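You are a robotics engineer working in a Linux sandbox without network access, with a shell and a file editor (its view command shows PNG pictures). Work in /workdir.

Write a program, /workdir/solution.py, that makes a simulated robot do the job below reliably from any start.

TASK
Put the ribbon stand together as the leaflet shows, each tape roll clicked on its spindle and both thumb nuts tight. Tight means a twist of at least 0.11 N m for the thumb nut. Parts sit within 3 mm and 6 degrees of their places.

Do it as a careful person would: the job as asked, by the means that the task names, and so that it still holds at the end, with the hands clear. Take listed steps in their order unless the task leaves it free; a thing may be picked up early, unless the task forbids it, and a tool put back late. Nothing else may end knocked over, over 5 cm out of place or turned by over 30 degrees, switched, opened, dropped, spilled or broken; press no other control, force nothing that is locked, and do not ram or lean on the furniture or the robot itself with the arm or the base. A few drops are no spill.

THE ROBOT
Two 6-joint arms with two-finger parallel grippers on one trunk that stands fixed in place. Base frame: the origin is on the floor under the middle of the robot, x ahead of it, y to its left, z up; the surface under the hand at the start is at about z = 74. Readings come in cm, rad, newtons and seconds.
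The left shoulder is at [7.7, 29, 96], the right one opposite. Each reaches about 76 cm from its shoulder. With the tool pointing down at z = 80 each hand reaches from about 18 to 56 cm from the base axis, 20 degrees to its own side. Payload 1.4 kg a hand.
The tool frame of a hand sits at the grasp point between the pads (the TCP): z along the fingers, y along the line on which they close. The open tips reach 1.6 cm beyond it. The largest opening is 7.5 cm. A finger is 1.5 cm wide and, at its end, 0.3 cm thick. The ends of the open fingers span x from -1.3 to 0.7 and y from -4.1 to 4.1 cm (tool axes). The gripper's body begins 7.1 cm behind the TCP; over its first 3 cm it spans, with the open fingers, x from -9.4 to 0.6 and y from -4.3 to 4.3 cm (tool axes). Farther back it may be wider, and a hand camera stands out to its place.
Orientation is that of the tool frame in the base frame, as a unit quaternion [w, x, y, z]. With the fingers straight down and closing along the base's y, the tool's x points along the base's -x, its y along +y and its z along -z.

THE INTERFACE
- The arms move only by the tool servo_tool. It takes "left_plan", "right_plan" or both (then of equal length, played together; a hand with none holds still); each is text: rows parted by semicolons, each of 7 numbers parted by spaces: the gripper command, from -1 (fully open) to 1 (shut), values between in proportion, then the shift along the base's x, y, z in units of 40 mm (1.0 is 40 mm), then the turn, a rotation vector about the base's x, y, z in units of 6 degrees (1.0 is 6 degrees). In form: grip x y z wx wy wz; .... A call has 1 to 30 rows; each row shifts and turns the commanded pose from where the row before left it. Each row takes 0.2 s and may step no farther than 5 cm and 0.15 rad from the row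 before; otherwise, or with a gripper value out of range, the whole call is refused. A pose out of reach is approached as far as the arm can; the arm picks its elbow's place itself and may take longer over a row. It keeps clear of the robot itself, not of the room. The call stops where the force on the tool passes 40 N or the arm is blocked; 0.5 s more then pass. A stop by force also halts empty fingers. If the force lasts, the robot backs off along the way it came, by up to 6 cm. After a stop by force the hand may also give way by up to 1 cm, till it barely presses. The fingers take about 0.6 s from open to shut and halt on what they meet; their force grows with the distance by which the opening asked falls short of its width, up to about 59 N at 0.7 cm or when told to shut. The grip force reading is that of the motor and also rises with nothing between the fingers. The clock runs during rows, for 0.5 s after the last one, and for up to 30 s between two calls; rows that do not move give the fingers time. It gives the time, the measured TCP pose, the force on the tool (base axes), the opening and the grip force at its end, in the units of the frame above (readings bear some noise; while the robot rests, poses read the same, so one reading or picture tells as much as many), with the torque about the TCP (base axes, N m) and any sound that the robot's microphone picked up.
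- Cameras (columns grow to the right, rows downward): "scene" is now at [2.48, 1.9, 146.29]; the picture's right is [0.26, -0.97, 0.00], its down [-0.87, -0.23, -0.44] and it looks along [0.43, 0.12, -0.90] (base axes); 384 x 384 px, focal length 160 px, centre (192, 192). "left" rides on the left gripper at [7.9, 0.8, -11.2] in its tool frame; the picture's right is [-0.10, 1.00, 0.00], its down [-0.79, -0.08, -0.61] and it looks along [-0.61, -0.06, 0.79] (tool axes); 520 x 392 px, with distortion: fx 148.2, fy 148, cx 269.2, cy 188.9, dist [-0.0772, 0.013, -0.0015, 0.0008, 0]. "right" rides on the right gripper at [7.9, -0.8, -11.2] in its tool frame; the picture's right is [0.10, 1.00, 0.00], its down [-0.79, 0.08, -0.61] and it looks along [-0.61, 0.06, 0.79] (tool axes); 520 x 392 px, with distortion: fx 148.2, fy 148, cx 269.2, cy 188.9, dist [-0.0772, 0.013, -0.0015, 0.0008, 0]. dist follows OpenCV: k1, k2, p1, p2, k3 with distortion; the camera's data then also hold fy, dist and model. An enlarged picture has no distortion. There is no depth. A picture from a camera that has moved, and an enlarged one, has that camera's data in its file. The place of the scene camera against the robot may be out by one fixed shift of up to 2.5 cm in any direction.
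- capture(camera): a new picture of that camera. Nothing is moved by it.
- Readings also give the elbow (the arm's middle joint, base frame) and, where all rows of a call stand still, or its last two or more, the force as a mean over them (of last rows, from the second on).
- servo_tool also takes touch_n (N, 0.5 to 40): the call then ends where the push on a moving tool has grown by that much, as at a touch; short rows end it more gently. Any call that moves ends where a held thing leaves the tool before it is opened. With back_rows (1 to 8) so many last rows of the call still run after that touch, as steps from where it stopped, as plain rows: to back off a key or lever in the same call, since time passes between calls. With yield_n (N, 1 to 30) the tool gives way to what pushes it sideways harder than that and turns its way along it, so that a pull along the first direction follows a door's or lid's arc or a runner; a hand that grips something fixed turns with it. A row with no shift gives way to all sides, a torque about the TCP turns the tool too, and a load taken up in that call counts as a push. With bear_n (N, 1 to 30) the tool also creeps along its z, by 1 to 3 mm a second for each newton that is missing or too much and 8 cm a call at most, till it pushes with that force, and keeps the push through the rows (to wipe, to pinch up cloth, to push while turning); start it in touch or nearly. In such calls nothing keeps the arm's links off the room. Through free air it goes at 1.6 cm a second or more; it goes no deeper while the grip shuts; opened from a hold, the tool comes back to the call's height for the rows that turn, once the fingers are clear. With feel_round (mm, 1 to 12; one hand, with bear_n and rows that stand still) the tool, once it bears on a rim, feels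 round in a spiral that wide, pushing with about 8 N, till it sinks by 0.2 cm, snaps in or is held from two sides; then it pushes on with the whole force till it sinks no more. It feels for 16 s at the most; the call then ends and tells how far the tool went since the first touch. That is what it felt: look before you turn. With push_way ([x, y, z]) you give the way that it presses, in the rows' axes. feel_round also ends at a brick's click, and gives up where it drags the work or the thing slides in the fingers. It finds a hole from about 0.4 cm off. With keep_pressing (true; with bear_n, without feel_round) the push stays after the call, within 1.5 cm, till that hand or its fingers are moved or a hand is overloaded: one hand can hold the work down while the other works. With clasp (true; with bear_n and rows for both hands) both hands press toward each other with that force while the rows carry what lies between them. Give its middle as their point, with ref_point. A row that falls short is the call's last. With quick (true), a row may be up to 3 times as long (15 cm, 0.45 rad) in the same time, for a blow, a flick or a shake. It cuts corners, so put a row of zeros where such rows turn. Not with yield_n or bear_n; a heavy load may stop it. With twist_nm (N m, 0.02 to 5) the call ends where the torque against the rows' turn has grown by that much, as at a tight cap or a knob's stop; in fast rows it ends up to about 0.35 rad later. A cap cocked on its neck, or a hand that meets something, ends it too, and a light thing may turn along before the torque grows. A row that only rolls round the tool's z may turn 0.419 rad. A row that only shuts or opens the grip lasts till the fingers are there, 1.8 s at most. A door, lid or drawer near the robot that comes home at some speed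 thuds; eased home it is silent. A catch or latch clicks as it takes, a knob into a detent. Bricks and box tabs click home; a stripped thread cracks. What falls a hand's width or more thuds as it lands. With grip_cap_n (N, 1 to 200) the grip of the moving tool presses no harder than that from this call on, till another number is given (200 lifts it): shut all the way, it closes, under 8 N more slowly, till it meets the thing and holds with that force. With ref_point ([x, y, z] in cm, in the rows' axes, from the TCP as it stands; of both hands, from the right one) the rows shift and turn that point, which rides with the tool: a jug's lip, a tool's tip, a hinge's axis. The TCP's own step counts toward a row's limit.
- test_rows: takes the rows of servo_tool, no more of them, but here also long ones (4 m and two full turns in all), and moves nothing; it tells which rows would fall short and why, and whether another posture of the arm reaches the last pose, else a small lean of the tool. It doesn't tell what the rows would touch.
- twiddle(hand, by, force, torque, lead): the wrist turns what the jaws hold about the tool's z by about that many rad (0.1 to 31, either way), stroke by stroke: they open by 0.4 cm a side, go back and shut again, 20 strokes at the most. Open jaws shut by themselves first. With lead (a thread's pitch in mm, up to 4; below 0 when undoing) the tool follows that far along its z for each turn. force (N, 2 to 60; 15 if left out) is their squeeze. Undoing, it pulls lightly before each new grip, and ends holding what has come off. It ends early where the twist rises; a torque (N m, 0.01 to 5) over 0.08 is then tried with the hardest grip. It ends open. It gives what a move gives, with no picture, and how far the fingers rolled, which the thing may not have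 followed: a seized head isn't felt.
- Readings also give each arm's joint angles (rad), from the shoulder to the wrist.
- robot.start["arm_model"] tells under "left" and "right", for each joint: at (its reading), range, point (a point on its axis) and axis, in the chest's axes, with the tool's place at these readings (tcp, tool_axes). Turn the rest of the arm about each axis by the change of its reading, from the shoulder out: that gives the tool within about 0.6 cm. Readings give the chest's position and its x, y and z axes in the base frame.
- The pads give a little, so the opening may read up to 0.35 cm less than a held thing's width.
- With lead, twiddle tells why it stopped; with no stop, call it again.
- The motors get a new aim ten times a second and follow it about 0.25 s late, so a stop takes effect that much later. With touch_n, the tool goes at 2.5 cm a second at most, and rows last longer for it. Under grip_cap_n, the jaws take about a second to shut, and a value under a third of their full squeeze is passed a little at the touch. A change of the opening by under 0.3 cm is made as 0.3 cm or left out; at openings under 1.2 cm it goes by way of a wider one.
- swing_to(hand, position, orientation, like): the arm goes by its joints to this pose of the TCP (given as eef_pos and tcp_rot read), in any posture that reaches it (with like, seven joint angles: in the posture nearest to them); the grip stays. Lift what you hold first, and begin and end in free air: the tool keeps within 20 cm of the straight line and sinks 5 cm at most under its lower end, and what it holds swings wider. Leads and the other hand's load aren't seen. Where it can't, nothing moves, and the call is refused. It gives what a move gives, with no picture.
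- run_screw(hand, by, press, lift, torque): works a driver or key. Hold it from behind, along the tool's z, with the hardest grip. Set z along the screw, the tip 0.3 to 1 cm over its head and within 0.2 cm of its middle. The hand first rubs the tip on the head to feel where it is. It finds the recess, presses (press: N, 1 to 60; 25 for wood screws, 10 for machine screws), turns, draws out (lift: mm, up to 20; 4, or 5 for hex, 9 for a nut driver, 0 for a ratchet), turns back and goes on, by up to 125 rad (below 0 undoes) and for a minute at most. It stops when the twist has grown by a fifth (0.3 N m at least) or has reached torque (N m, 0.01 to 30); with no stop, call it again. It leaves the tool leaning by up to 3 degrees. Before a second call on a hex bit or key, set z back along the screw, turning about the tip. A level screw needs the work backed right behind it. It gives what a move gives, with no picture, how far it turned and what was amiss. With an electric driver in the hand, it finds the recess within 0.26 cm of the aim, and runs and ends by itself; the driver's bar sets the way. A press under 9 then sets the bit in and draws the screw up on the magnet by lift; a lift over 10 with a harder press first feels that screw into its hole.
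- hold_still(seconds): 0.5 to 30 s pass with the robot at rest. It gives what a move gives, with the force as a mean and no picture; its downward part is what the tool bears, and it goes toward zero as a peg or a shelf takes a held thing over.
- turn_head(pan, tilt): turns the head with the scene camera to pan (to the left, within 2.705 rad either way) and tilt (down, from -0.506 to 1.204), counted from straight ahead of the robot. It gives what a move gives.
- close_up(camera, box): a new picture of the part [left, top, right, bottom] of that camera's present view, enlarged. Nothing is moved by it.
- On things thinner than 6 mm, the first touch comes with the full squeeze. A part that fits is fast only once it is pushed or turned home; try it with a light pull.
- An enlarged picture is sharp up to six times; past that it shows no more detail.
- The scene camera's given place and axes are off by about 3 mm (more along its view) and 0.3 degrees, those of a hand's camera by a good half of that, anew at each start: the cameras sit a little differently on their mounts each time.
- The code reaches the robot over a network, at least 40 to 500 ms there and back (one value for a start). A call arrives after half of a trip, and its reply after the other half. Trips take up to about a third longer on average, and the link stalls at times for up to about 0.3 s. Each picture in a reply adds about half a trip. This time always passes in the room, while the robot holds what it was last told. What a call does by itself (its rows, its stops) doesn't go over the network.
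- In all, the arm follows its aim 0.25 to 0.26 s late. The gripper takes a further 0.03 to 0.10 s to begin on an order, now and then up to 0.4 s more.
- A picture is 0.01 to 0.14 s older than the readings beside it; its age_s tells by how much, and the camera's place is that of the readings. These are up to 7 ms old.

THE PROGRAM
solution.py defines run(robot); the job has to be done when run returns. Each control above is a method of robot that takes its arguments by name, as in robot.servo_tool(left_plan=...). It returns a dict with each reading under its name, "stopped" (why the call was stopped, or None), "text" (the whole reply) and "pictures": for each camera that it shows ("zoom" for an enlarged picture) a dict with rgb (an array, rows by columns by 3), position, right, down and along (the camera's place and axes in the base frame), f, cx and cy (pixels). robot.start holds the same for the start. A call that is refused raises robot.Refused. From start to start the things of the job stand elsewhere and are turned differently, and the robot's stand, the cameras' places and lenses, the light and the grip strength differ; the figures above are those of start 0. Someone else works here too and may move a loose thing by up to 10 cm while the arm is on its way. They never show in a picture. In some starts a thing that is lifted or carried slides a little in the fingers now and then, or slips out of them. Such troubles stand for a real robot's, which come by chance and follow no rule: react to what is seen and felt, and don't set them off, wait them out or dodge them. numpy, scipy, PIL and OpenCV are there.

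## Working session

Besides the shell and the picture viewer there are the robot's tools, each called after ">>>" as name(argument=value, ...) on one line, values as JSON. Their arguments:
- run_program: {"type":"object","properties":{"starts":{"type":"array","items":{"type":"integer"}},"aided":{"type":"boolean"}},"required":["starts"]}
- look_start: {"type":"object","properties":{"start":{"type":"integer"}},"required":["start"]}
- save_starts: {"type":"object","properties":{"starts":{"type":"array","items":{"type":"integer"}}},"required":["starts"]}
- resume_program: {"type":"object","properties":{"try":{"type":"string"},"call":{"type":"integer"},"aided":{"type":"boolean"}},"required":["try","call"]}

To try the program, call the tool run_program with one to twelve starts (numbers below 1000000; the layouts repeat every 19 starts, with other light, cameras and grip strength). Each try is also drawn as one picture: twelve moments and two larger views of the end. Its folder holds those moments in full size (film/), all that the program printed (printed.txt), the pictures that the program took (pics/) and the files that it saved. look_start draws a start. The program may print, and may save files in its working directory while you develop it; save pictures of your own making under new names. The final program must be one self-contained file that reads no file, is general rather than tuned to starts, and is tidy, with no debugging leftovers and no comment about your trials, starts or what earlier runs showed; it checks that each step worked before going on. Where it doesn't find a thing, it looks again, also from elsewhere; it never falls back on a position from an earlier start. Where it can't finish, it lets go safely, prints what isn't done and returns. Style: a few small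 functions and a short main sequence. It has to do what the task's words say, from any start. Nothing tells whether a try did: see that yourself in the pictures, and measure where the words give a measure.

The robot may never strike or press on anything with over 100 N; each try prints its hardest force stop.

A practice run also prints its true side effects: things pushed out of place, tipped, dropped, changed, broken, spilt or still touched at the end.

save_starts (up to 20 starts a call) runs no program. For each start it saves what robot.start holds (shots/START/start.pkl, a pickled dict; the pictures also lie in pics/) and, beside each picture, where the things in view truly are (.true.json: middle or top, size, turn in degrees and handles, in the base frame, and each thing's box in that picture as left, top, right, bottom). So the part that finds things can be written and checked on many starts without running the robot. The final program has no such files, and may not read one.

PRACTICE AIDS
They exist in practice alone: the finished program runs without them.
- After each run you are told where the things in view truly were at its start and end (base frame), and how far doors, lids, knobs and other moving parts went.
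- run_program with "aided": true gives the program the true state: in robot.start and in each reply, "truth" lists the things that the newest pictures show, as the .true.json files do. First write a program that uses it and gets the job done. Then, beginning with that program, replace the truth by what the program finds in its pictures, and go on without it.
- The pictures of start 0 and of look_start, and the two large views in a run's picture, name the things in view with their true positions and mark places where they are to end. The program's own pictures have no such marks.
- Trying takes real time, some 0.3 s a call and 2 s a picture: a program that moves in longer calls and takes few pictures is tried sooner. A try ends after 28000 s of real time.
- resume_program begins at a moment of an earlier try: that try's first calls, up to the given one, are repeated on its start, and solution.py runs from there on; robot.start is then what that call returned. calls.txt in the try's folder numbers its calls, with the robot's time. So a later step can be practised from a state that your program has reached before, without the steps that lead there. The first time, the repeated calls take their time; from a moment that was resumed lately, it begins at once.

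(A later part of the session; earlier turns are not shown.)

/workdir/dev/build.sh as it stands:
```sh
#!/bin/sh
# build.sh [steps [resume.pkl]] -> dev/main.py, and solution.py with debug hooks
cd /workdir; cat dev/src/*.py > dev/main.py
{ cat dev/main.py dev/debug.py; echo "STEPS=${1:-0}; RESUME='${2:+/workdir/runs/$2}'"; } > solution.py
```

```bash
cd /workdir && cat dev/src/7_skills.py dev/src/8_main.py dev/debug.py
```

```text
# ---------------------------------------------------------------- picking and placing

HAND_DOUBT = np.repeat((0.35, 0.5), 3)


def middle(part, pose):
    return moved(pose, CLOUDS[part.kind]).mean(0)


def size(part):
    return norm(CLOUDS[part.kind] - CLOUDS[part.kind].mean(0), axis=1).max()


def surroundings(part):
    """The solids that may hide some of a part: its host and what else rides on that."""
    return [solid for solid in part.host.solids(part.host.pose) if not np.allclose(solid[1], part.pose)] if part.host else []


def sight(arm, part, pose, slack):
    """Measures a standing part with the hand's camera."""
    view = arm.look(middle(part, pose), max(size(part) + 2, 5.5))
    for wider in (1, 3):
        spread = doubt(pose, (view.pose, HAND_DOUBT * slack), on_table(part, pose, 0.5 * wider * slack, 3 * wider * slack))
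        carried = [(prism, pose @ inv(part.pose) @ place) for prism, place in surroundings(part)]
        measured, share = fit([view], part, pose, spread, carried)
        if share > 0.4:
            return measured
    raise Failed(f"the {part.name} is not where it was")


def check_hold(arm):
    if arm.reading("grip_width") < 0.5 * HANDLING[arm.load.kind].width:
        part, arm.load = arm.load, None
        raise Failed(f"the {part.name} slipped out")


def pick(cell, arm, part, grip):
    pose = best_turn(cell, arm, part, part.pose, grip, 3)
    grip, arm.opening = inv(part.pose) @ pose @ grip, opening_for(part)
    travel(cell, arm, shift(z=HOVER + 1) @ part.pose @ grip)
    seen = sight(arm, part, part.pose, 1)
    arm.lower(shift(z=1.5) @ seen @ grip, 1.5, tolerance=0.5)
    seen = sight(arm, part, seen, 0.5)
    part.move_to(levelled(part.pose, seen))
    if arm.lower(seen @ grip, 0.9, tolerance=0.25) > 0.5:
        raise Failed(f"the fingers don't get down to the {part.name}")
    hold = inv(arm.pose()) @ seen
    if abs(arm.grip(0) + 0.15 - HANDLING[part.kind].width) > 0.4:
        raise Failed(f"the {part.name} is not between the fingers")
    arm.load, arm.hold, part.found = part, hold, False
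    part.ride_on(None)


def measure_hold(arm, view, slack, others=()):
    """Measures how the held part sits between the fingers."""
    check_hold(arm)
    pose = arm.pose() @ arm.hold
    for wider in (1, 4):
        spreads = slack * np.array([0.25 * wider, 0.25, 0.25 * wider, 1.2, 3 * wider, 1.2])
        measured, share = fit([view], arm.load, pose, doubt(pose, (arm.pose() @ shift(z=1), spreads)), others)
        if share > 0.45:
            arm.hold = inv(arm.pose()) @ measured
            return
    raise Failed(f"the {arm.load.name} can't be seen in the hand")


def let_go(arm, pose, host=None):
    part, arm.load = arm.load, None
    arm.grip(opening_for(part) - 0.4)
    part.move_to(pose)
    part.ride_on(host)
    part.found = True
    arm.rise(HOVER)


def put_down(cell, arm, spot):
    part = arm.load
    spot = best_turn(cell, arm, part, spot, inv(arm.hold), 3)
    arm.rise(3)
    travel(cell, arm, shift(z=3) @ spot @ inv(arm.hold))
    measure_hold(arm, arm.look(middle(part, arm.pose() @ arm.hold), max(size(part) + 1, 5.5)), 1)
    arm.lower(shift(z=0.4) @ spot @ inv(arm.hold), 1.2)
    left = arm.lower(shift(z=-0.8) @ spot @ inv(arm.hold), 0.5, push=0.7)
    check_hold(arm)
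    if left > 1.6:
        raise Failed(f"something is in the way of the {part.name}")
    let_go(arm, spot)


def aim(arm, place, seat, host_pose, slack):
    """Measures the host and the held part in the same pictures. Gives the host's pose."""
    host, part = place.host, arm.load
    held = arm.pose() @ arm.hold
    views = [arm.look((middle(part, held) + middle(part, host_pose @ seat)) / 2, max(size(part) + 1, 5.5))]
    if slack == 1:
        views.append(arm.look(middle(part, host_pose @ seat), 14))
    measure_hold(arm, views[0], slack)
    top = host.host or host
    pose = host_pose @ inv(host.pose) @ top.pose
    spread = doubt(pose, (views[0].pose, HAND_DOUBT * slack), on_table(top, pose, 0.5 * slack, 1.5 * slack))
    pose, share = fit(views, top, pose, spread, part.solids(arm.pose() @ arm.hold))
    if share < 0.35:
        raise Failed(f"the {top.name} is not where it was")
    top.move_to(levelled(top.pose, pose))
    return pose @ inv(top.pose) @ host.pose


def insert(cell, arm, place):
    """Lowers the held part into its place, and goes back up to aim anew if it catches."""
    host, part, entry = place.host, arm.load, place.entry
    seat = inv(host.pose) @ best_turn(cell, arm, part, host.pose @ place.pose, inv(arm.hold), entry + 1)
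    arm.rise(3)
    travel(cell, arm, shift(z=entry + 2.2) @ host.pose @ seat @ inv(arm.hold))
    for attempt in range(4):
        seen = aim(arm, place, seat, host.pose, 1)
        arm.lower(shift(z=entry + 0.55) @ seen @ seat @ inv(arm.hold), 0.6)
        seen = aim(arm, place, seat, seen, 0.4)
        tool = shift(*cell.random.normal(0, 0.08 * max(attempt - 1, 0), 2)) @ seen @ seat @ inv(arm.hold)
        if arm.lower(shift(z=entry - 0.5) @ tool, 0.35, tolerance=0.09) < 0.2 and arm.lower(shift(z=-0.8) @ tool, 1.1, steer=0.3) < 1.1:
            check_hold(arm)
            return seat
        arm.glide(arm.inverse(shift(z=entry + 1.8) @ tool), 0.3)
    raise Failed(f"the {part.name} does not go in")


def press_on(arm):
    """Presses down until the roll clicks on its spindle."""
    pressed, clicked = 0.0, False
    while pressed < 7 and not clicked:
        reply = arm.nudge((0, 0, -1.0 if pressed < 2 else -0.5, 0, 0, 0))
        pressed, clicked = pressed + (1.0 if pressed < 2 else 0.5), bool(reply.get("heard"))
        if reply["stopped"]:
            return clicked
    arm.nudge((0, 0, pressed - 0.7, 0, 0, 0))
    return clicked


def offset(arm, part, place):
    """How far a part that rides on its host is from its place, as the hand's camera sees it: in cm and in degrees."""
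    host, others = place.host, [rider for rider in place.host.riders if rider is not part]
    views = [arm.look(middle(part, part.pose), radius) for radius in (max(size(part) + 1, 5.5), 14)]
    part.ride_on(None)
    spread = doubt(host.pose, (views[0].pose, HAND_DOUBT), on_table(host, host.pose, 0.3, 1))
    seen, _ = fit(views, host, host.pose, spread, part.solids(part.pose))
    pose = seen @ inv(host.pose) @ part.pose
    measured, share = fit(views[:1], part, pose, doubt(pose, (pose, np.repeat((0.25, 3), 3))), host.solids(seen))
    part.ride_on(host)
    if share < 0.35:
        return np.inf, np.inf
    return norm(middle(part, measured) - middle(part, pose)), norm(between(pose, measured)[3:])


def bring(cell, part, place):
    """Takes the part to its place, by way of the table if the grip has to be changed. Gives the arm, which still holds it."""
    for _ in range(3):
        arm, grip, spot = route(cell, part, place.host.pose @ place.pose, place.entry)
        pick(cell, arm, part, grip)
        if spot is None:
            return arm, insert(cell, arm, place)
        put_down(cell, arm, spot)
    raise Failed(f"there is no way for the {part.name} to its place")


def fit_in(cell, part, place):
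    arm, seat = bring(cell, part, place)
    let_go(arm, place.host.pose @ seat, place.host)
    cell.note = offset(arm, part, place)  #DEV


def click_on(cell, roll, spindle):
    """Presses a tape roll on a spindle in the tray. From then on the two are one part, a reel."""
    arm, seat = bring(cell, roll, Place(spindle, shift(z=0.25), 2.05))
    clicked = press_on(arm)
    let_go(arm, spindle.pose @ seat, cell.tray)
    if not clicked:
        raise Failed(f"the {roll.name} did not click")
    roll.kind = "reel"
    spindle.ride_on(None)


# ---------------------------------------------------------------- the thumb nuts

SWEEP = 95
NUT_GRIP = HANDLING["nut"].grips[0]


def stroke_poses(arm, posts):
    """Poses of the tool from the start to the end of a clockwise stroke on a nut at each of these posts."""
    shoulder = (arm.mirror @ np.r_[LINKS[0][0], 1])[:2]
    outward = np.degrees(np.arctan2(*(posts[..., :2, 3] - shoulder).T[::-1]))
    return shift(*posts[..., :3, 3].T)[..., None, :, :] @ turn(Z, outward[..., None] + np.linspace(SWEEP, -SWEEP, 5)) @ NUT_GRIP


def stroke_ratings(cell, nuts):
    return np.array([reach(arm, shift(z=1) @ stroke_poses(arm, nuts)).min(-1) for arm in cell.arms])


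def roll_tool(arm, angle, rows, **options):
    return arm.play([np.r_[0, 0, 0, arm.read_pose()[:3, Z] * angle / rows]] * rows, **options)


def tighten(cell, nut):
    """Runs the nut down stroke by stroke, and ends with a slow turn until the twist rises."""
    arm = cell.arms[stroke_ratings(cell, nut.pose).argmax()]
    arm.opening, seen, snug = 4.4, nut.pose, False
    travel(cell, arm, shift(z=HOVER) @ stroke_poses(arm, seen)[0])
    seen = sight(arm, nut, seen, 1)
    arm.lower(stroke_poses(arm, seen)[0], 1.2, tolerance=0.3)
    for stroke in range(20):
        seen = sight(arm, nut, seen, 0.5) if stroke % 4 == 0 else seen
        start = stroke_poses(arm, seen)[0]
        arm.settle(start, 0.15)
        if abs(arm.grip(0) - 2.85) > 0.4:
            raise Failed(f"the {nut.name} is not between the fingers")
        if stroke == 0:
            arm.nudge((0, 0, -0.5, 0, 0, 0))
        reply = roll_tool(arm, 68, 24, twist_nm=0.3) if snug else roll_tool(arm, 2 * SWEEP, 9, twist_nm=0.1)
        arm.grip(4.4)
        if snug and reply["stopped"]:
            return arm.rise(HOVER)
        snug = bool(reply["stopped"])
        seen = shift(z=0 if snug else -0.05) @ seen
        roll_tool(arm, between(start, arm.pose())[5] % -360, 9)
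    raise Failed(f"the {nut.name} does not get tight")


# ---------------------------------------------------------------- the base

def outline(part, pose):
    return covered(moved(pose, CLOUDS[part.kind]))


def base_ratings(cell, poses, places):
    """For each pose of the base: how well the nuts can be turned there, and how many parts would need a second grip."""
    nuts = np.min([stroke_ratings(cell, poses @ places[nut].pose).max(0) for nut in cell.nuts], 0)
    regrips = np.zeros(len(poses))
    for part in (*cell.cheeks, cell.bar):
        direct = rate_grips(cell, part, part.pose[None], 3) * rate_grips(cell, part, poses[nuts > 0] @ places[part].pose, 3)
        regrips[nuts > 0] += 1.5 * (1 - direct.max((1, 2))) ** 3
    return nuts, regrips


def base_site(cell, places):
    """The pose for the base that lets the arms do the job with the least carrying, and the cells that it sweeps on its way."""
    base = cell.base
    x, y, yaw = np.mgrid[30:52:1.0, -12:26:1.5, -90:91:10].reshape(3, -1)
    poses = np.r_[base.pose[None], shift(x, y, TABLE) @ turn(Z, heading(base.pose) + yaw)]
    free = cell.table & ~grown(outline(cell.tray, cell.tray.pose), 2.0) & (GRID[..., X] > 24) | outline(base, base.pose)
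    poses = poses[free[tuple(np.moveaxis(cells(moved(poses, thinned(CLOUDS["base"], 2))), -1, 0))].all(1)]
    nuts, costs = base_ratings(cell, poses, places)
    steps = np.array([between(base.pose, pose) for pose in poses])
    carried = (rate_grips(cell, base, base.pose[None], 2) * rate_grips(cell, base, poses, 2)).max((1, 2))
    costs += np.where(nuts > 0.3, 2 * (1 - nuts), 100) + np.where(carried > 0.1, 1 - carried, 100) * steps.any(1) + \
        1.0 * (norm(steps, axis=1) > 0.01) + 0.03 * norm(steps[:, :2], axis=1) + 0.015 * abs(steps[:, 5])
    sites, post = [], shift(POSTS[0], ROW)
    for k in np.argsort(costs)[:300]:
        way = [shift(*(base.pose @ post + share * (poses[k] - base.pose) @ post)[:3, 3]) @
               turn(Z, heading(base.pose) + share * steps[k, 5]) @ inv(post) for share in np.linspace(0, 1, 5)]
        swept = np.any([outline(base, pose) for pose in way], 0)
        near = grown(swept, 1.2 if k else 0)
        blockers = [part for part in cell.on_table()[2:] if near[tuple(cells(moved(part.pose, CLOUDS[part.kind])).T)].any()]
        sites.append((costs[k] + len(blockers) + 100 * (swept & ~grown(free, 1.2)).any(), poses[k], swept, blockers))
    cell.note = min(site[0] for site in sites)  #DEV
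    return min(sites, key=lambda site: site[0])[1:]


def carry_base(cell, site):
    """Lifts the base by its middle post, just clear of the table, and sets it down at the site."""
    base, obstacles = cell.base, cell.obstacles(cell.base)
    ratings = cell.varied(rate_grips(cell, base, np.array([base.pose, site]), 2, obstacles).prod(0))
    arm, grip = np.unravel_index(ratings.argmax(), ratings.shape)
    arm, start = cell.arms[arm], base.pose
    pick(cell, arm, base, HANDLING["base"].grips[grip])
    tools = [arm.pose(), shift(z=(arm.pose() @ arm.hold - site)[Z, 3]) @ site @ inv(arm.hold)]
    whole = between(*tools)
    count = int(max(norm(whole[:2]) / 2.5, abs(whole[5]) / 7)) + 1
    for share in np.r_[0, 0, 0, np.linspace(0, 1, count + 1), 1]:
        goal = shift(*tools[0][:3, 3] + share * whole[:3] + (0, 0, 1.6)) @ turn(Z, share * whole[5]) @ shift(*-tools[0][:3, 3]) @ tools[0]
        arm.nudge(between(arm.pose(), goal))
    while arm.lower(shift(z=-1) @ tools[1], 1.0, steer=0.3, push=0.8) > 0 and arm.reading("force")[Z] < -4:
        pass
    let_go(arm, site)


def site_base(cell, places):
    """Brings the base within reach of the arms, if it isn't."""
    for moves in range(12):
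        site, swept, blockers = base_site(cell, places)
        if np.allclose(site, cell.base.pose):
            return
        for part in blockers:
            arm, grip, spot = route(cell, part, (site if places[part].host is cell.base else places[part].host.pose) @ places[part].pose,
                                    places[part].entry, grown(swept, 1.5))
            pick(cell, arm, part, grip)
            put_down(cell, arm, spot)
        carry_base(cell, site)
        take_stock(cell)
        if base_ratings(cell, cell.base.pose[None], places)[0] > 0.3:
            return
    raise Failed("the base can't be brought within reach")


# ---------------------------------------------------------------- the job

def leaflet(cell):
    """The place of each part on the base, in the leaflet's order, with the height above it at which the part enters."""
    places = {cheek: (shift(x, ROW, PLATE) @ turn(Z, 90), 1.2) for cheek, x in zip(cell.cheeks, SLOTS)}
    places[cell.bar] = shift(SLOTS[1], ROW - 5.6, PLATE + 2.25), 2.05
    for roll, x in zip(cell.rolls, SLOTS):
        places[roll] = shift(x + 1.8, ROW + 1.3, PLATE + 3.95) @ turn(Y, 90) @ shift(z=-0.9), 3.6
    for pair, z in ((cell.spools[:2], PLATE), (cell.rings, PLATE + 2.2), (cell.spools[2:], PLATE + 3.0), (cell.nuts, POST_TOP - 0.35)):
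        places.update({part: (shift(x, ROW, z), POST_TOP - z) for part, x in zip(pair, POSTS)})
    return {part: Place(cell.base, *place) for part, place in places.items()}


def install(cell, part, place):
    if part.kind == "roll":
        click_on(cell, part, cell.spindles[cell.rolls.index(part)])
    if part.host is not cell.base:
        fit_in(cell, part, place)
    if part.kind == "nut":
        tighten(cell, part)


def recover(cell):
    """Frees the hands after a failure and finds out where everything is."""
    for arm in cell.arms:
        if arm.load:
            poses = spots(cell, arm.load, 200)
            ratings = rate(arm, arm.load, poses[:, None] @ HANDLING[arm.load.kind].turns @ inv(arm.hold), 3, cell.obstacles(None))
            put_down(cell, arm, poses[ratings.max(1).argmax()])
        elif arm.pose()[Z, 3] < TABLE + 12:
            arm.grip(max(arm.opening, arm.reading("grip_width") + 1.4))
            arm.rise(HOVER)
    if cell.table is not None:
        take_stock(cell)


def persist(cell, step, *arguments):
    """Does a step, and tries it again in other ways if it fails."""
    for attempt in range(6):
        try:
            cell.variety = min(0.35 * attempt, 0.9)
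            if attempt:
                recover(cell)
            return step(cell, *arguments)
        except Failed as failure:
            reason = failure
            log("FAILED", failure)  #DEV
    raise reason


def run(robot):
    cell = Cell(robot)
    places = leaflet(cell)
    left = list(places)
    try:
        persist(cell, calibrate)
        persist(cell, take_stock)
        persist(cell, site_base, places)
        while left:
            persist(cell, install, left[0], places[left[0]])
            left.pop(0)
    except Failed as failure:
        print(f"Stopped: {failure}. Not done: {', '.join(part.name for part in left)}.")
    for arm in cell.arms:
        park(cell, arm)


# ================================================================ DEBUG HOOKS (never in the final file)
import os as _os, pickle as _pk, time as _tm, traceback as _tb
np.set_printoptions(precision=2, suppress=True, linewidth=200)
class _D: n=0; link=None; cell=None; f=None; fits=0; depth=0; step=0; skip=0; truth={}; quiet=False
def log(*a):
    t=_D.link.readings['t'] if _D.link else 0
    print(f'{_D.n:4d} {t:6.1f} '+'  '*_D.depth,*a,file=_D.f,flush=True)
_call=Link.call
def _c(self,name,**kw):
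    _D.link=self; r=_call(self,name,**kw); _D.n+=1
    if r.get('stopped'): log('STOPPED',name,r['stopped'][:150])
    if r.get('heard'): log('HEARD',r['heard'])
    if 'short' in r.get('text','') or 'limit' in r.get('text',''): log('TEXT',[l for l in r['text'].split('\n') if ('short' in l or 'limit' in l) and 'truth' not in l][:2])
    if r.get('truth') and name in('capture','close_up'): _D.truth=r['truth']
    return r
Link.call=_c
def _truth(part,pose):
    key={'reel':'roll','nut':'nut'}.get(part.kind,part.kind); c=moved(pose,CLOUDS['roll' if part.kind=='reel' else part.kind]); c=(c.min(0)+c.max(0))/2
    if part.kind in('cheek','base'): c=(pose@{'cheek':[-.9,0,1.95,1],'base':[0,0,4.3,1]}[part.kind])[:3]
    T=[t for t in _D.truth if key in t['name'] and (key!='base' or 'cheek' not in t['name'])]
    if not T: return ''
    t=min(T,key=lambda t:norm(t['centre']-c))
    return f"| true {t['centre']} y{t['yaw']:.0f} t{t['tilt']} err {c-t['centre']}" if norm(t['centre']-c)<6 else ''
_fit=fit
def fit(views,part,pose,spread,others=()):
    m,share=_fit(views,part,pose,spread,others)
    if views[0].pose[2,3]<130:
        _D.fits+=1; ims=[]
        for v in views:
            im=np.uint8(np.clip(v.rgb[...,::-1]*1.25,0,255)).copy(); e=v.visible(part.edges(),m,part.solids(m)+list(others))
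            for u,w in v.pixels(e[:,0],m)-.5: cv2.circle(im,(int(u*4),int(w*4)),2,(0,255,0),-1,cv2.LINE_8,2)
            ims.append(im)
        cv2.putText(ims[0],f'{_D.fits} {part.name} {share:.2f}',(3,14),0,.5,(0,255,255),1); cv2.imwrite(f'ov/{_D.fits:04d}.jpg',np.hstack(ims))
        _pk.dump(dict(views=[(cv2.imencode('.png',np.uint8(v.rgb))[1],v.pose,v.focal,v.centre) for v in views],part=_ps(part),pose=pose,spread=spread,m=m,share=share,truth=_D.truth,
            others=[(p.outline,p.low,p.high,p.frame,q) for p,q in others],arms=[(a.pose(),a.load is part) for a in _D.cell.arms]),open(f'ov/{_D.fits:04d}.pkl','wb'))
        log(f'fit#{_D.fits} {part.name} {share:.2f} d',between(pose,m),_truth(part,m))
    return m,share
def _ps(p): return (p.name,p.kind,p.pose,[_ps(r) for r in p.riders])
def _wrap(name,show=lambda a,r:'',owner=None,enter=True):
    f=getattr(owner,name) if owner else globals()[name]
    def g(*a,**k):
        if enter: log(name,*[getattr(x,'name',getattr(x,'side','')) for x in a])
        _D.depth+=1; n0=_D.n
        try: r=f(*a,**k)
        finally: _D.depth-=1
        s=show(a,r)
        if s: log(name,f'[{_D.n-n0}]',s)
        return r
    setattr(owner,name,g) if owner else globals().__setitem__(name,g)
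def _at(arm):
    P=arm.pose(); return f"{P[:3,3]} yaw {heading(P@turn(Y,180)):.0f} tilt {np.degrees(np.arccos(min(1,-P[2,2]))):.0f} F{arm.reading('force')}"
_wrap('route',lambda a,r:f"{a[1].name} {r[0].side} spot {None if r[2] is None else r[2][:2,3]} {np.array(a[0].note[:3])} {a[0].note[3]}",enter=False)
_wrap('pick',lambda a,r:f"{_at(a[1])} w {a[1].reading('grip_width')}")
for _n in('put_down','insert','carry_base','tighten','recover'): _wrap(_n)
_wrap('take_stock',lambda a,r:' '.join(f"{p.name}{p.pose[:2,3].round(1)}{'' if p.found else '?'}" for p in a[0].on_table())+f" yaw {heading(a[0].base.pose):.1f}")
_wrap('calibrate',lambda a,r:f"{[(x.offsets,between(np.eye(4),x.mount)) for x in a[0].arms]} head {between(np.eye(4),a[0].head_error)} base {a[0].base.pose[:2,3]} {heading(a[0].base.pose):.1f} res {abs(a[0].note).max(1)}")
_wrap('base_site',lambda a,r:f"{r[0][:2,3]} {heading(r[0]):.0f} {[p.name for p in r[2]]} cost {a[0].note:.1f}",enter=False)
_wrap('offset',lambda a,r:f"{a[1].name} {np.array(r)}",enter=False)
_wrap('press_on',lambda a,r:f"{r} {_at(a[0])}",enter=False)
_wrap('roll_tool',lambda a,r:f"{a[1]:.0f} {_at(a[0])} T{a[0].reading('ft_torque')} w{a[0].reading('grip_width')}" if a[1]>0 else '',enter=False)
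_wrap('lower',lambda a,r:f"left {r:.2f} err {between(a[0].pose(),a[1])} F{a[0].reading('force')}",owner=Arm,enter=False)
_wrap('cross',lambda a,r:f"{a[1].side} err {between(a[1].pose(),a[2])} q {a[1].joints().round()}",enter=False)
def _parts(c): return [c.base,c.tray,*c.rolls,*c.spools,*c.nuts,*c.cheeks,c.bar,*c.rings,*c.spindles]
def _save(c):
    _pk.dump(dict(n=_D.n,step=_D.step,arms=[(a.offsets,a.mount,a.opening) for a in c.arms],rest=(c.head_error,c.fixed,c.table),
        parts=[(p.kind,p.pose,p.found,p.host and p.host.name) for p in _parts(c)]),open(f'st/{_D.n}.pkl','wb'))
def _load(c,path):
    s=_pk.load(open(path,'rb')); _D.skip=s['step']; _D.n=s['n']; c.head_error,c.fixed,c.table=s['rest']; N={p.name:p for p in _parts(c)}
    for a,v in zip(c.arms,s['arms']): a.offsets,a.mount,a.opening=v
    for p,(k,pose,f,h) in zip(_parts(c),s['parts']): p.kind,p.pose,p.found=k,pose,f; p.ride_on(N.get(h))
_persist=persist
class _Stop(Exception): pass
def persist(cell,step,*a):
    if _D.cell is None:
        _D.cell=cell
        if RESUME:
            _load(cell,RESUME)
            if 'pictures' in cell.link.robot.start: pass
    _D.step+=1
    if _D.step<_D.skip: return
    if STEPS and _D.step>STEPS: raise _Stop()
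    _save(cell); log('=====',_D.step,step.__name__,*[getattr(x,'name','') for x in a],'real %.0f'%(_tm.time()-_D.t0))
    return _persist(cell,step,*a)
_run=run
def run(robot):
    _D.f=open('out.txt','w'); _D.t0=_tm.time(); _os.makedirs('ov',exist_ok=True); _os.makedirs('st',exist_ok=True)
    if RESUME:
        s=_pk.load(open(_os.path.dirname(RESUME)+'/start.pkl','rb')); robot.start['pictures']=s['pictures']; eyes=s['eyes']; init=Arm.__init__
        def _i(self,link,side): init(self,link,side); self.eye=eyes[side]
        Arm.__init__=_i
    c=Cell(robot); _pk.dump(dict(pictures=robot.start['pictures'],eyes={a.side:a.eye for a in c.arms}),open('st/start.pkl','wb'))
    try: _run(robot)
    except _Stop: pass
    except Exception: log('CRASH',_tb.format_exc()); print('CRASH')
    log('END real %.0f'%(_tm.time()-_D.t0))
```

View /workdir/start0/pics/000_scene.png

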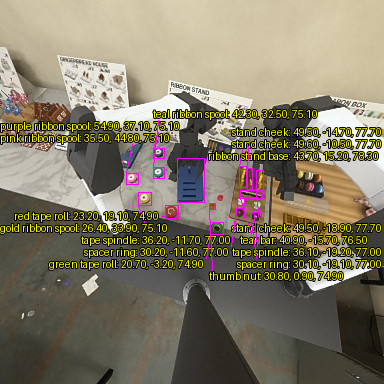

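```bash
cd /workdir && sh dev/build.sh 0 && python3 -c "import ast;ast.parse(open('solution.py').read())" && tail -1 solution.py; cat tmp/ov.py; cat dev/sub.py
```

```text
STEPS=0; RESUME=''
import sys,cv2,glob; sys.path.insert(0,'/workdir/dev'); from vis import montage
# ov.py RUN cols scale n n-m ...
d=glob.glob(f'/workdir/runs/{sys.argv[1]}*')[0]; ims=[]
for a in sys.argv[4:]:
    first=a.endswith('a'); a=a.rstrip('a'); lo,_,hi=a.partition('-')
    for n in range(int(lo),int(hi or lo)+1):
        im=cv2.imread(f'{d}/ov/{n:04d}.jpg'); ims+=[im[:,k:k+520] for k in range(0,520 if first else im.shape[1],520)]
montage(ims,int(sys.argv[2]),sc=float(sys.argv[3]))
def sub(p,*prs):
    p='/workdir/dev/src/'+p; s=open(p).read()
    for a,b in zip(prs[::2],prs[1::2]):
        assert s.count(a)>=1,a; s=s.replace(a,b)
    open(p,'w').write(s)
```

>>> run_program(starts=[1,6,7,9], aided=true)

```text
start 1: the program ran to its end; ended at 522 s after 553 calls; force stops 1, the hardest at 45 N; side effects: rs tape green is still touched; picture: runs/030_start1/film.png
truly, at the start (base frame, cm): ribbon stand base middle [39.5, -0.5, 78.3], turned -92.0 degrees; stand cheek middle [49.0, -20.7, 77.7], turned -94.0 degrees; stand cheek middle [48.7, -24.8, 77.7], turned -94.0 degrees; stand cheek middle [48.3, -29.0, 77.7], turned -94.0 degrees; tear bar middle [40.0, -25.2, 76.5], turned -94.0 degrees; tape spindle middle [35.5, -20.8, 77.0], turned -94.0 degrees; tape spindle middle [35.0, -28.3, 77.0], turned -94.0 degrees; pink ribbon spool middle [24.7, 20.1, 75.1], turned -43.0 degrees; gold ribbon spool middle [53.8, 17.6, 75.1], turned -79.0 degrees; purple ribbon spool middle [41.9, 23.0, 75.1], turned -143.0 degrees; teal ribbon spool middle [41.4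, 32.5, 75.1], turned 16.0 degrees; spacer ring middle [29.5, -20.4, 77.0], turned -94.0 degrees; spacer ring middle [29.0, -27.9, 77.0], turned -94.0 degrees; red tape roll middle [26.9, 8.4, 74.9], turned -87.0 degrees; green tape roll middle [26.4, -8.9, 74.9], turned -110.0 degrees; thumb nut middle [55.1, 9.7, 74.9], turned 99.0 degrees
truly, at the end (base frame, cm): ribbon stand base middle [39.5, -0.5, 78.3], turned -92.0 degrees; stand cheek middle [39.6, 10.7, 78.1], turned -93.0 degrees; stand cheek middle [39.4, 7.1, 78.1], turned -93.0 degrees; stand cheek middle [39.3, 3.5, 78.1], turned -93.0 degrees; tear bar middle [34.8, 7.3, 80.0], turned -93.0 degrees; tape spindle middle [41.7, 8.7, 80.2], turned 177.0 degrees; tape spindle middle [21.3, -50.1, 98.7], turned 146.0 degrees; pink ribbon spool middle [24.7, 20.1, 75.1], turned -43.0 degrees; gold ribbon spool middle [53.8, 17.6, 75.1], turned -79.0 degrees; purple ribbon spool middle [41.9, 23.0, 75.1], turned -143.0 degrees; teal ribbon spool middle [41.4, 32.5, 75.1], turned 16.0 degrees; spacer ring middle [29.5, -20.2, 77.0], turned -95.0 degrees; spacer ring middle [28.9, -27.5, 77.0], turned -95.0 degrees; red tape roll middle [41.7, 8.7, 80.2], turned 177.0 degrees; green tape roll middle [21.3, -50.1, 98.7], turned 110.0 degrees; thumb nut middle [55.1, 9.7, 74.9], turned 99.0 degrees
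Stopped: the right hand can't get there with the green roll. Not done: green roll, pink spool, gold spool, ring 1, ring 2, purple spool, teal spool, nut 1, nut 2.

start 6: the program ran to its end; ended at 1244 s after 1069 calls; force stops 0; side effects: none; picture: runs/030_start6/film.png
truly, at the start (base frame, cm): ribbon stand base middle [40.5, 1.0, 78.3], turned -90.0 degrees; stand cheek middle [47.3, -17.5, 77.7], turned -91.0 degrees; stand cheek middle [47.3, -21.7, 77.7], turned -91.0 degrees; stand cheek middle [47.2, -25.9, 77.7], turned -91.0 degrees; tear bar middle [38.7, -22.6, 76.5], turned -91.0 degrees; tape spindle middle [33.9, -18.5, 77.0], turned -91.0 degrees; tape spindle middle [33.8, -26.0, 77.0], turned -91.0 degrees; pink ribbon spool middle [44.6, 23.5, 75.1], turned 146.0 degrees; gold ribbon spool middle [55.8, 7.8, 75.1], turned 173.0 degrees; purple ribbon spool middle [34.7, 31.4, 75.1], turned 113.0 degrees; teal ribbon spool middle [60.9, 29.7, 75.1], turned -2.0 degrees; spacer ring middle [27.9, -18.4, 77.0], turned -91.0 degrees; spacer ring middle [27.8, -25.9, 77.0], turned -91.0 degrees; red tape roll middle [22.4, 26.8, 74.9], turned -89.0 degrees; green tape roll middle [23.8, 2.8, 74.9], turned -83.0 degrees; thumb nut middle [36.5, 19.2, 74.9], turned 82.0 degrees
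truly, at the end (base frame, cm): ribbon stand base middle [40.5, 1.0, 78.3], turned -90.0 degrees; stand cheek middle [40.1, 12.2, 78.1], turned -90.0 degrees; stand cheek middle [40.1, 8.6, 78.1], turned -90.0 degrees; stand cheek middle [40.1, 5.0, 78.1], turned -90.0 degrees; tear bar middle [35.5, 8.6, 80.0], turned -90.0 degrees; tape spindle middle [42.4, 10.5, 80.2], turned 180.0 degrees; tape spindle middle [42.4, 6.9, 80.2], turned -180.0 degrees; pink ribbon spool middle [41.0, -0.9, 77.3], turned 116.0 degrees; gold ribbon spool middle [40.9, -8.1, 77.3], turned -174.0 degrees; purple ribbon spool middle [40.9, -0.8, 80.3], turned 57.0 degrees; teal ribbon spool middle [41.0, -8.3, 80.3], turned -124.0 degrees; spacer ring middle [40.9, -0.8, 78.8], turned -14.0 degrees; spacer ring middle [41.0, -8.1, 78.8], turned -30.0 degrees; red tape roll middle [42.4, 10.5, 80.2], turned 0.0 degrees; green tape roll middle [42.4, 6.9, 80.2], turned -180.0 degrees; thumb nut middle [41.0, -0.8, 82.5], turned 92.0 degrees

start 7: the program ran to its end; ended at 962 s after 972 calls; force stops 4, the hardest at 44 N; side effects: none; picture: runs/030_start7/film.png
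truly, at the start (base frame, cm): ribbon stand base middle [45.8, 0.0, 78.3], turned -92.0 degrees; stand cheek middle [54.0, -20.0, 77.7], turned -95.0 degrees; stand cheek middle [53.6, -24.2, 77.7], turned -95.0 degrees; stand cheek middle [53.2, -28.3, 77.7], turned -95.0 degrees; tear bar middle [44.9, -24.4, 76.5], turned -95.0 degrees; tape spindle middle [40.5, -19.9, 77.0], turned -95.0 degrees; tape spindle middle [39.8, -27.4, 77.0], turned -95.0 degrees; pink ribbon spool middle [40.1, 24.5, 75.1], turned -161.0 degrees; gold ribbon spool middle [34.6, 36.4, 75.1], turned 63.0 degrees; purple ribbon spool middle [53.1, 27.0, 75.1], turned 60.0 degrees; teal ribbon spool middle [61.7, 9.9, 75.1], turned -132.0 degrees; spacer ring middle [34.6, -19.4, 77.0], turned -95.0 degrees; spacer ring middle [33.9, -26.8, 77.0], turned -95.0 degrees; red tape roll middle [31.8, 5.2, 74.9], turned -154.0 degrees; green tape roll middle [31.4, -5.3, 74.9], turned -87.0 degrees; thumb nut middle [29.5, 15.4, 74.9], turned 15.0 degrees
truly, at the end (base frame, cm): ribbon stand base middle [41.1, 2.9, 78.3], turned -83.0 degrees; stand cheek middle [39.4, 14.0, 78.1], turned -84.0 degrees; stand cheek middle [39.8, 10.4, 78.1], turned -83.0 degrees; stand cheek middle [40.2, 6.8, 78.1], turned -84.0 degrees; tear bar middle [35.2, 9.9, 80.0], turned -83.0 degrees; tape spindle middle [41.8, 12.4, 80.2], turned -173.0 degrees; tape spindle middle [39.3, -27.2, 77.0], turned -51.0 degrees; pink ribbon spool middle [40.1, 24.5, 75.1], turned -161.0 degrees; gold ribbon spool middle [34.6, 36.4, 75.1], turned 63.0 degrees; purple ribbon spool middle [53.1, 27.0, 75.1], turned 60.0 degrees; teal ribbon spool middle [61.7, 9.9, 75.1], turned -132.0 degrees; spacer ring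 middle [34.3, -19.1, 77.0], turned -97.0 degrees; spacer ring middle [33.4, -26.5, 77.0], turned -97.0 degrees; red tape roll middle [41.8, 12.4, 80.2], turned 6.0 degrees; green tape roll middle [39.3, -27.2, 77.0], turned -29.0 degrees; thumb nut middle [29.5, 15.4, 74.9], turned 15.0 degrees
Stopped: the green roll did not click. Not done: green roll, pink spool, gold spool, ring 1, ring 2, purple spool, teal spool, nut 1, nut 2.

start 9: the program ran to its end; ended at 1157 s after 857 calls; force stops 0; side effects: rs nut is still touched; picture: runs/030_start9/film.png
truly, at the start (base frame, cm): ribbon stand base middle [45.5, 6.0, 78.3], turned -90.0 degrees; stand cheek middle [48.3, -12.4, 77.7], turned -90.0 degrees; stand cheek middle [48.3, -16.6, 77.7], turned -90.0 degrees; stand cheek middle [48.3, -20.8, 77.7], turned -90.0 degrees; tear bar middle [39.7, -17.6, 76.5], turned -90.0 degrees; tape spindle middle [34.9, -13.6, 77.0], turned -90.0 degrees; tape spindle middle [34.9, -21.1, 77.0], turned -90.0 degrees; pink ribbon spool middle [60.2, 30.2, 75.1], turned -136.0 degrees; gold ribbon spool middle [25.3, 33.5, 75.1], turned -57.0 degrees; purple ribbon spool middle [34.4, 36.0, 75.1], turned -96.0 degrees; teal ribbon spool middle [50.7, 25.6, 75.1], turned -83.0 degrees; spacer ring middle [28.9, -13.6, 77.0], turned -90.0 degrees; spacer ring middle [28.9, -21.1, 77.0], turned -90.0 degrees; red tape roll middle [31.2, 11.1, 74.9], turned -102.0 degrees; green tape roll middle [25.8, 0.5, 74.9], turned -144.0 degrees; thumb nut middle [55.3, 0.5, 74.9], turned 88.0 degrees
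truly, at the end (base frame, cm): ribbon stand base middle [37.0, 3.5, 78.3], turned -82.0 degrees; stand cheek middle [35.1, 14.6, 78.1], turned -83.0 degrees; stand cheek middle [35.6, 11.0, 78.1], turned -82.0 degrees; stand cheek middle [36.0, 7.4, 78.1], turned -83.0 degrees; tear bar middle [31.0, 10.4, 80.0], turned -82.0 degrees; tape spindle middle [37.6, 13.0, 80.2], turned 8.0 degrees; tape spindle middle [38.0, 9.4, 80.2], turned -172.0 degrees; pink ribbon spool middle [37.7, 1.8, 77.3], turned 128.0 degrees; gold ribbon spool middle [38.7, -5.5, 77.3], turned -95.0 degrees; purple ribbon spool middle [37.7, 1.8, 80.3], turned -178.0 degrees; teal ribbon spool middle [38.7, -5.5, 80.3], turned 61.0 degrees; spacer ring middle [37.6, 1.8, 78.8], turned 158.0 degrees; spacer ring middle [38.7, -5.5, 78.8], turned 7.0 degrees; red tape roll middle [37.6, 13.0, 80.2], turned -172.0 degrees; green tape roll middle [38.0, 9.4, 80.2], turned -172.0 degrees; thumb nut middle [21.8, 49.2, 99.0], turned 91.0 degrees
Stopped: the left hand can't get there with the nut 1. Not done: nut 1, nut 2.
```

```bash
cd /workdir && for s in 1 6 7 9; do echo "## $s"; grep -E "=====|FAILED|STOPPED|HEARD|CRASH|END|offset" runs/030_start$s/out.txt | cut -c1-150 | awk '{$1=$1};1' | sed 's/=====//; s/install //' | tr '\n' ';' ; echo; done
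```

```text
## 1
0 0.0  1 g real 0;34 51.7  2 g real 41;42 58.5  3 site_base real 49;42 58.5  4 cheek 1 real 51;79 94.7 offset [2] cheek 1 [0.09 0.57];79 94.7  5 cheek 2 real 86;115 126.2 offset [2] cheek 2 [0.15 0.7 ];115 126.2  6 cheek 3 real 117;153 158.8 offset [2] cheek 3 [0.06 0.43];153 158.8  7 bar 1 real 150;190 190.9 offset [2] bar 1 [0.13 0.89];190 190.9  8 red roll real 182;222 220.2 HEARD snap;288 296.8 offset [2] red roll [0.08 1.26];288 296.8  9 green roll real 297;303 316.4 FAILED the fingers don't get down to the green roll;341 350.8 HEARD snap;351 358.9 STOPPED servo_tool stopped in row 1 (right hand): the force on the tool passed its limit at 45 N (the readings are from after the stop);353 361.3 FAILED the green roll did not click;442 429.6 FAILED the green roll does not go in;551 518.3 FAILED the green roll does not go in;551 518.3 FAILED the right hand can't get there with the green roll;551 518.3 FAILED the right hand can't get there with the green roll;553 522.2 END real 580;
## 6
0 0.0  1 g real 0;33 55.4  2 g real 41;41 62.6  3 site_base real 49;41 62.6  4 cheek 1 real 51;80 104.7 offset [2] cheek 1 [0.21 1.93];80 104.7  5 cheek 2 real 88;116 139.6 offset [2] cheek 2 [0.17 0.78];116 139.6  6 cheek 3 real 119;156 177.0 offset [2] cheek 3 [0.11 0.51];156 177.0  7 bar 1 real 160;224 237.4 offset [2] bar 1 [0.17 0.51];224 237.4  8 red roll real 233;238 256.9 FAILED the fingers don't get down to the red roll;262 283.2 FAILED the fingers don't get down to the red roll;286 309.7 FAILED the fingers don't get down to the red roll;309 331.8 FAILED the fingers don't get down to the red roll;335 359.8 FAILED the fingers don't get down to the red roll;383 411.4 HEARD snap;452 498.7 offset [2] red roll [0.25 0.52];452 498.7  9 green roll real 476;485 536.6 HEARD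 snap;553 619.8 offset [2] green roll [0.25 0.99];553 619.8  10 pink spool real 626;590 653.5 offset [2] pink spool [0.22 1.23];590 653.5  11 gold spool real 661;627 687.9 offset [2] gold spool [0.15 3.57];627 687.9  12 ring 1 real 698;669 732.5 offset [2] ring 1 [0.12 0.92];669 732.5  13 ring 2 real 745;702 767.0 offset [2] ring 2 [0.16 0.75];702 767.0  14 purple spool real 789;739 806.7 offset [2] purple spool [0.05 1.67];739 806.7  15 teal spool real 836;748 819.3 FAILED the teal spool is not where it was;795 865.2 offset [2] teal spool [0.16 2.75];795 865.2  16 nut 1 real 903;836 904.5 offset [2] nut 1 [0.17 6.21];916 1032.6 STOPPED servo_tool stopped in row 6 (right hand): the torque grew by the amount asked; the commanded pose is now the measured one;922 1040.9 STOPPED servo_tool stopped in row 6 (right hand): the torque grew by the amount asked; the commanded pose is now the measured one;924 1043.6  17 nut 2 real 1277;983 1102.0 offset [2] nut 2 [0.16 3.91];1060 1228.3 STOPPED servo_tool stopped in row 4 (right hand): the torque grew by the amount asked; the commanded pose is now the measured one;1066 1236.5 STOPPED servo_tool stopped in row 7 (right hand): the torque grew by the amount asked; the commanded pose is now the measured one;1069 1243.8 END real 1693;
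## 7
0 0.0  1 g real 0;31 52.8  2 g real 42;40 60.9  3 site_base real 51;42 75.2 FAILED the red roll is not where it was;102 135.6  4 cheek 1 real 108;187 214.3 offset [2] cheek 1 [0.12 1.47];187 214.3  5 cheek 2 real 202;238 261.4 offset [2] cheek 2 [0.09 0.41];238 261.4  6 cheek 3 real 257;296 314.7 offset [2] cheek 3 [0.05 0.26];296 314.7  7 bar 1 real 322;336 353.2 offset [2] bar 1 [1.05 6.13];336 353.2  8 red roll real 365;369 387.1 HEARD snap;433 466.6 offset [2] red roll [0.12 0.69];433 466.6  9 green roll real 498;515 544.4 HEARD snap;528 556.2 STOPPED servo_tool stopped in row 1 (right hand): the force on the tool passed its limit at 44 N (the readings are from after the stop);530 558.7 FAILED the green roll did not click;625 640.6 FAILED the green roll does not go in;733 741.0 STOPPED servo_tool stopped in row 1 (right hand): the force on the tool passed its limit at 41 N (the readings are from after the stop);735 743.5 FAILED the green roll did not click;845 840.1 STOPPED servo_tool stopped in row 1 (right hand): the force on the tool passed its limit at 44 N (the readings are from after the stop);847 842.6 FAILED the green roll did not click;921 911.2 FAILED the green roll did not click;969 956.6 STOPPED servo_tool stopped in row 1 (right hand): the force on the tool passed its limit at 44 N (the readings are from after the stop);971 959.1 FAILED the green roll did not click;972 962.4 END real 1131;
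## 9
0 0.0  1 g real 0;33 63.3  2 g real 45;41 71.0  3 site_base real 53;135 206.3  4 cheek 1 real 159;168 252.0 offset [2] cheek 1 [0.16 0.61];168 252.0  5 cheek 2 real 208;206 298.7 offset [2] cheek 2 [0.19 0.6 ];206 298.7  6 cheek 3 real 260;241 342.3 offset [2] cheek 3 [0.12 0.63];241 342.3  7 bar 1 real 307;302 412.5 offset [2] bar 1 [0.27 1. ];302 412.5  8 red roll real 389;342 469.2 HEARD snap;405 562.5 offset [2] red roll [0.08 2.17];405 562.5  9 green roll real 552;454 625.0 HEARD snap;524 725.7 offset [2] green roll [0.11 0.65];524 725.7  10 pink spool real 720;563 775.7 offset [2] pink spool [0.09 2.26];563 775.7  11 gold spool real 771;600 821.5 offset [2] gold spool [0.18 4.97];600 821.5  12 ring 1 real 827;637 871.5 offset [2] ring 1 [0.13 1.28];637 871.5  13 ring 2 real 881;673 919.9 offset [2] ring 2 [0.12 0.79];673 919.9  14 purple spool real 934;712 972.0 offset [2] purple spool [0.19 2.09];712 972.0  15 teal spool real 990;752 1028.3 offset [2] teal spool [0.16 1.84];752 1028.3  16 nut 1 real 1047;854 1148.0 FAILED the nut 1 does not go in;854 1148.0 FAILED the left hand can't get there with the nut 1;854 1148.0 FAILED the left hand can't get there with the nut 1;854 1148.0 FAILED the left hand can't get there with the nut 1;854 1148.0 FAILED the left hand can't get there with the nut 1;854 1148.0 FAILED the left hand can't get there with the nut 1;857 1157.2 END real 1464;
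```

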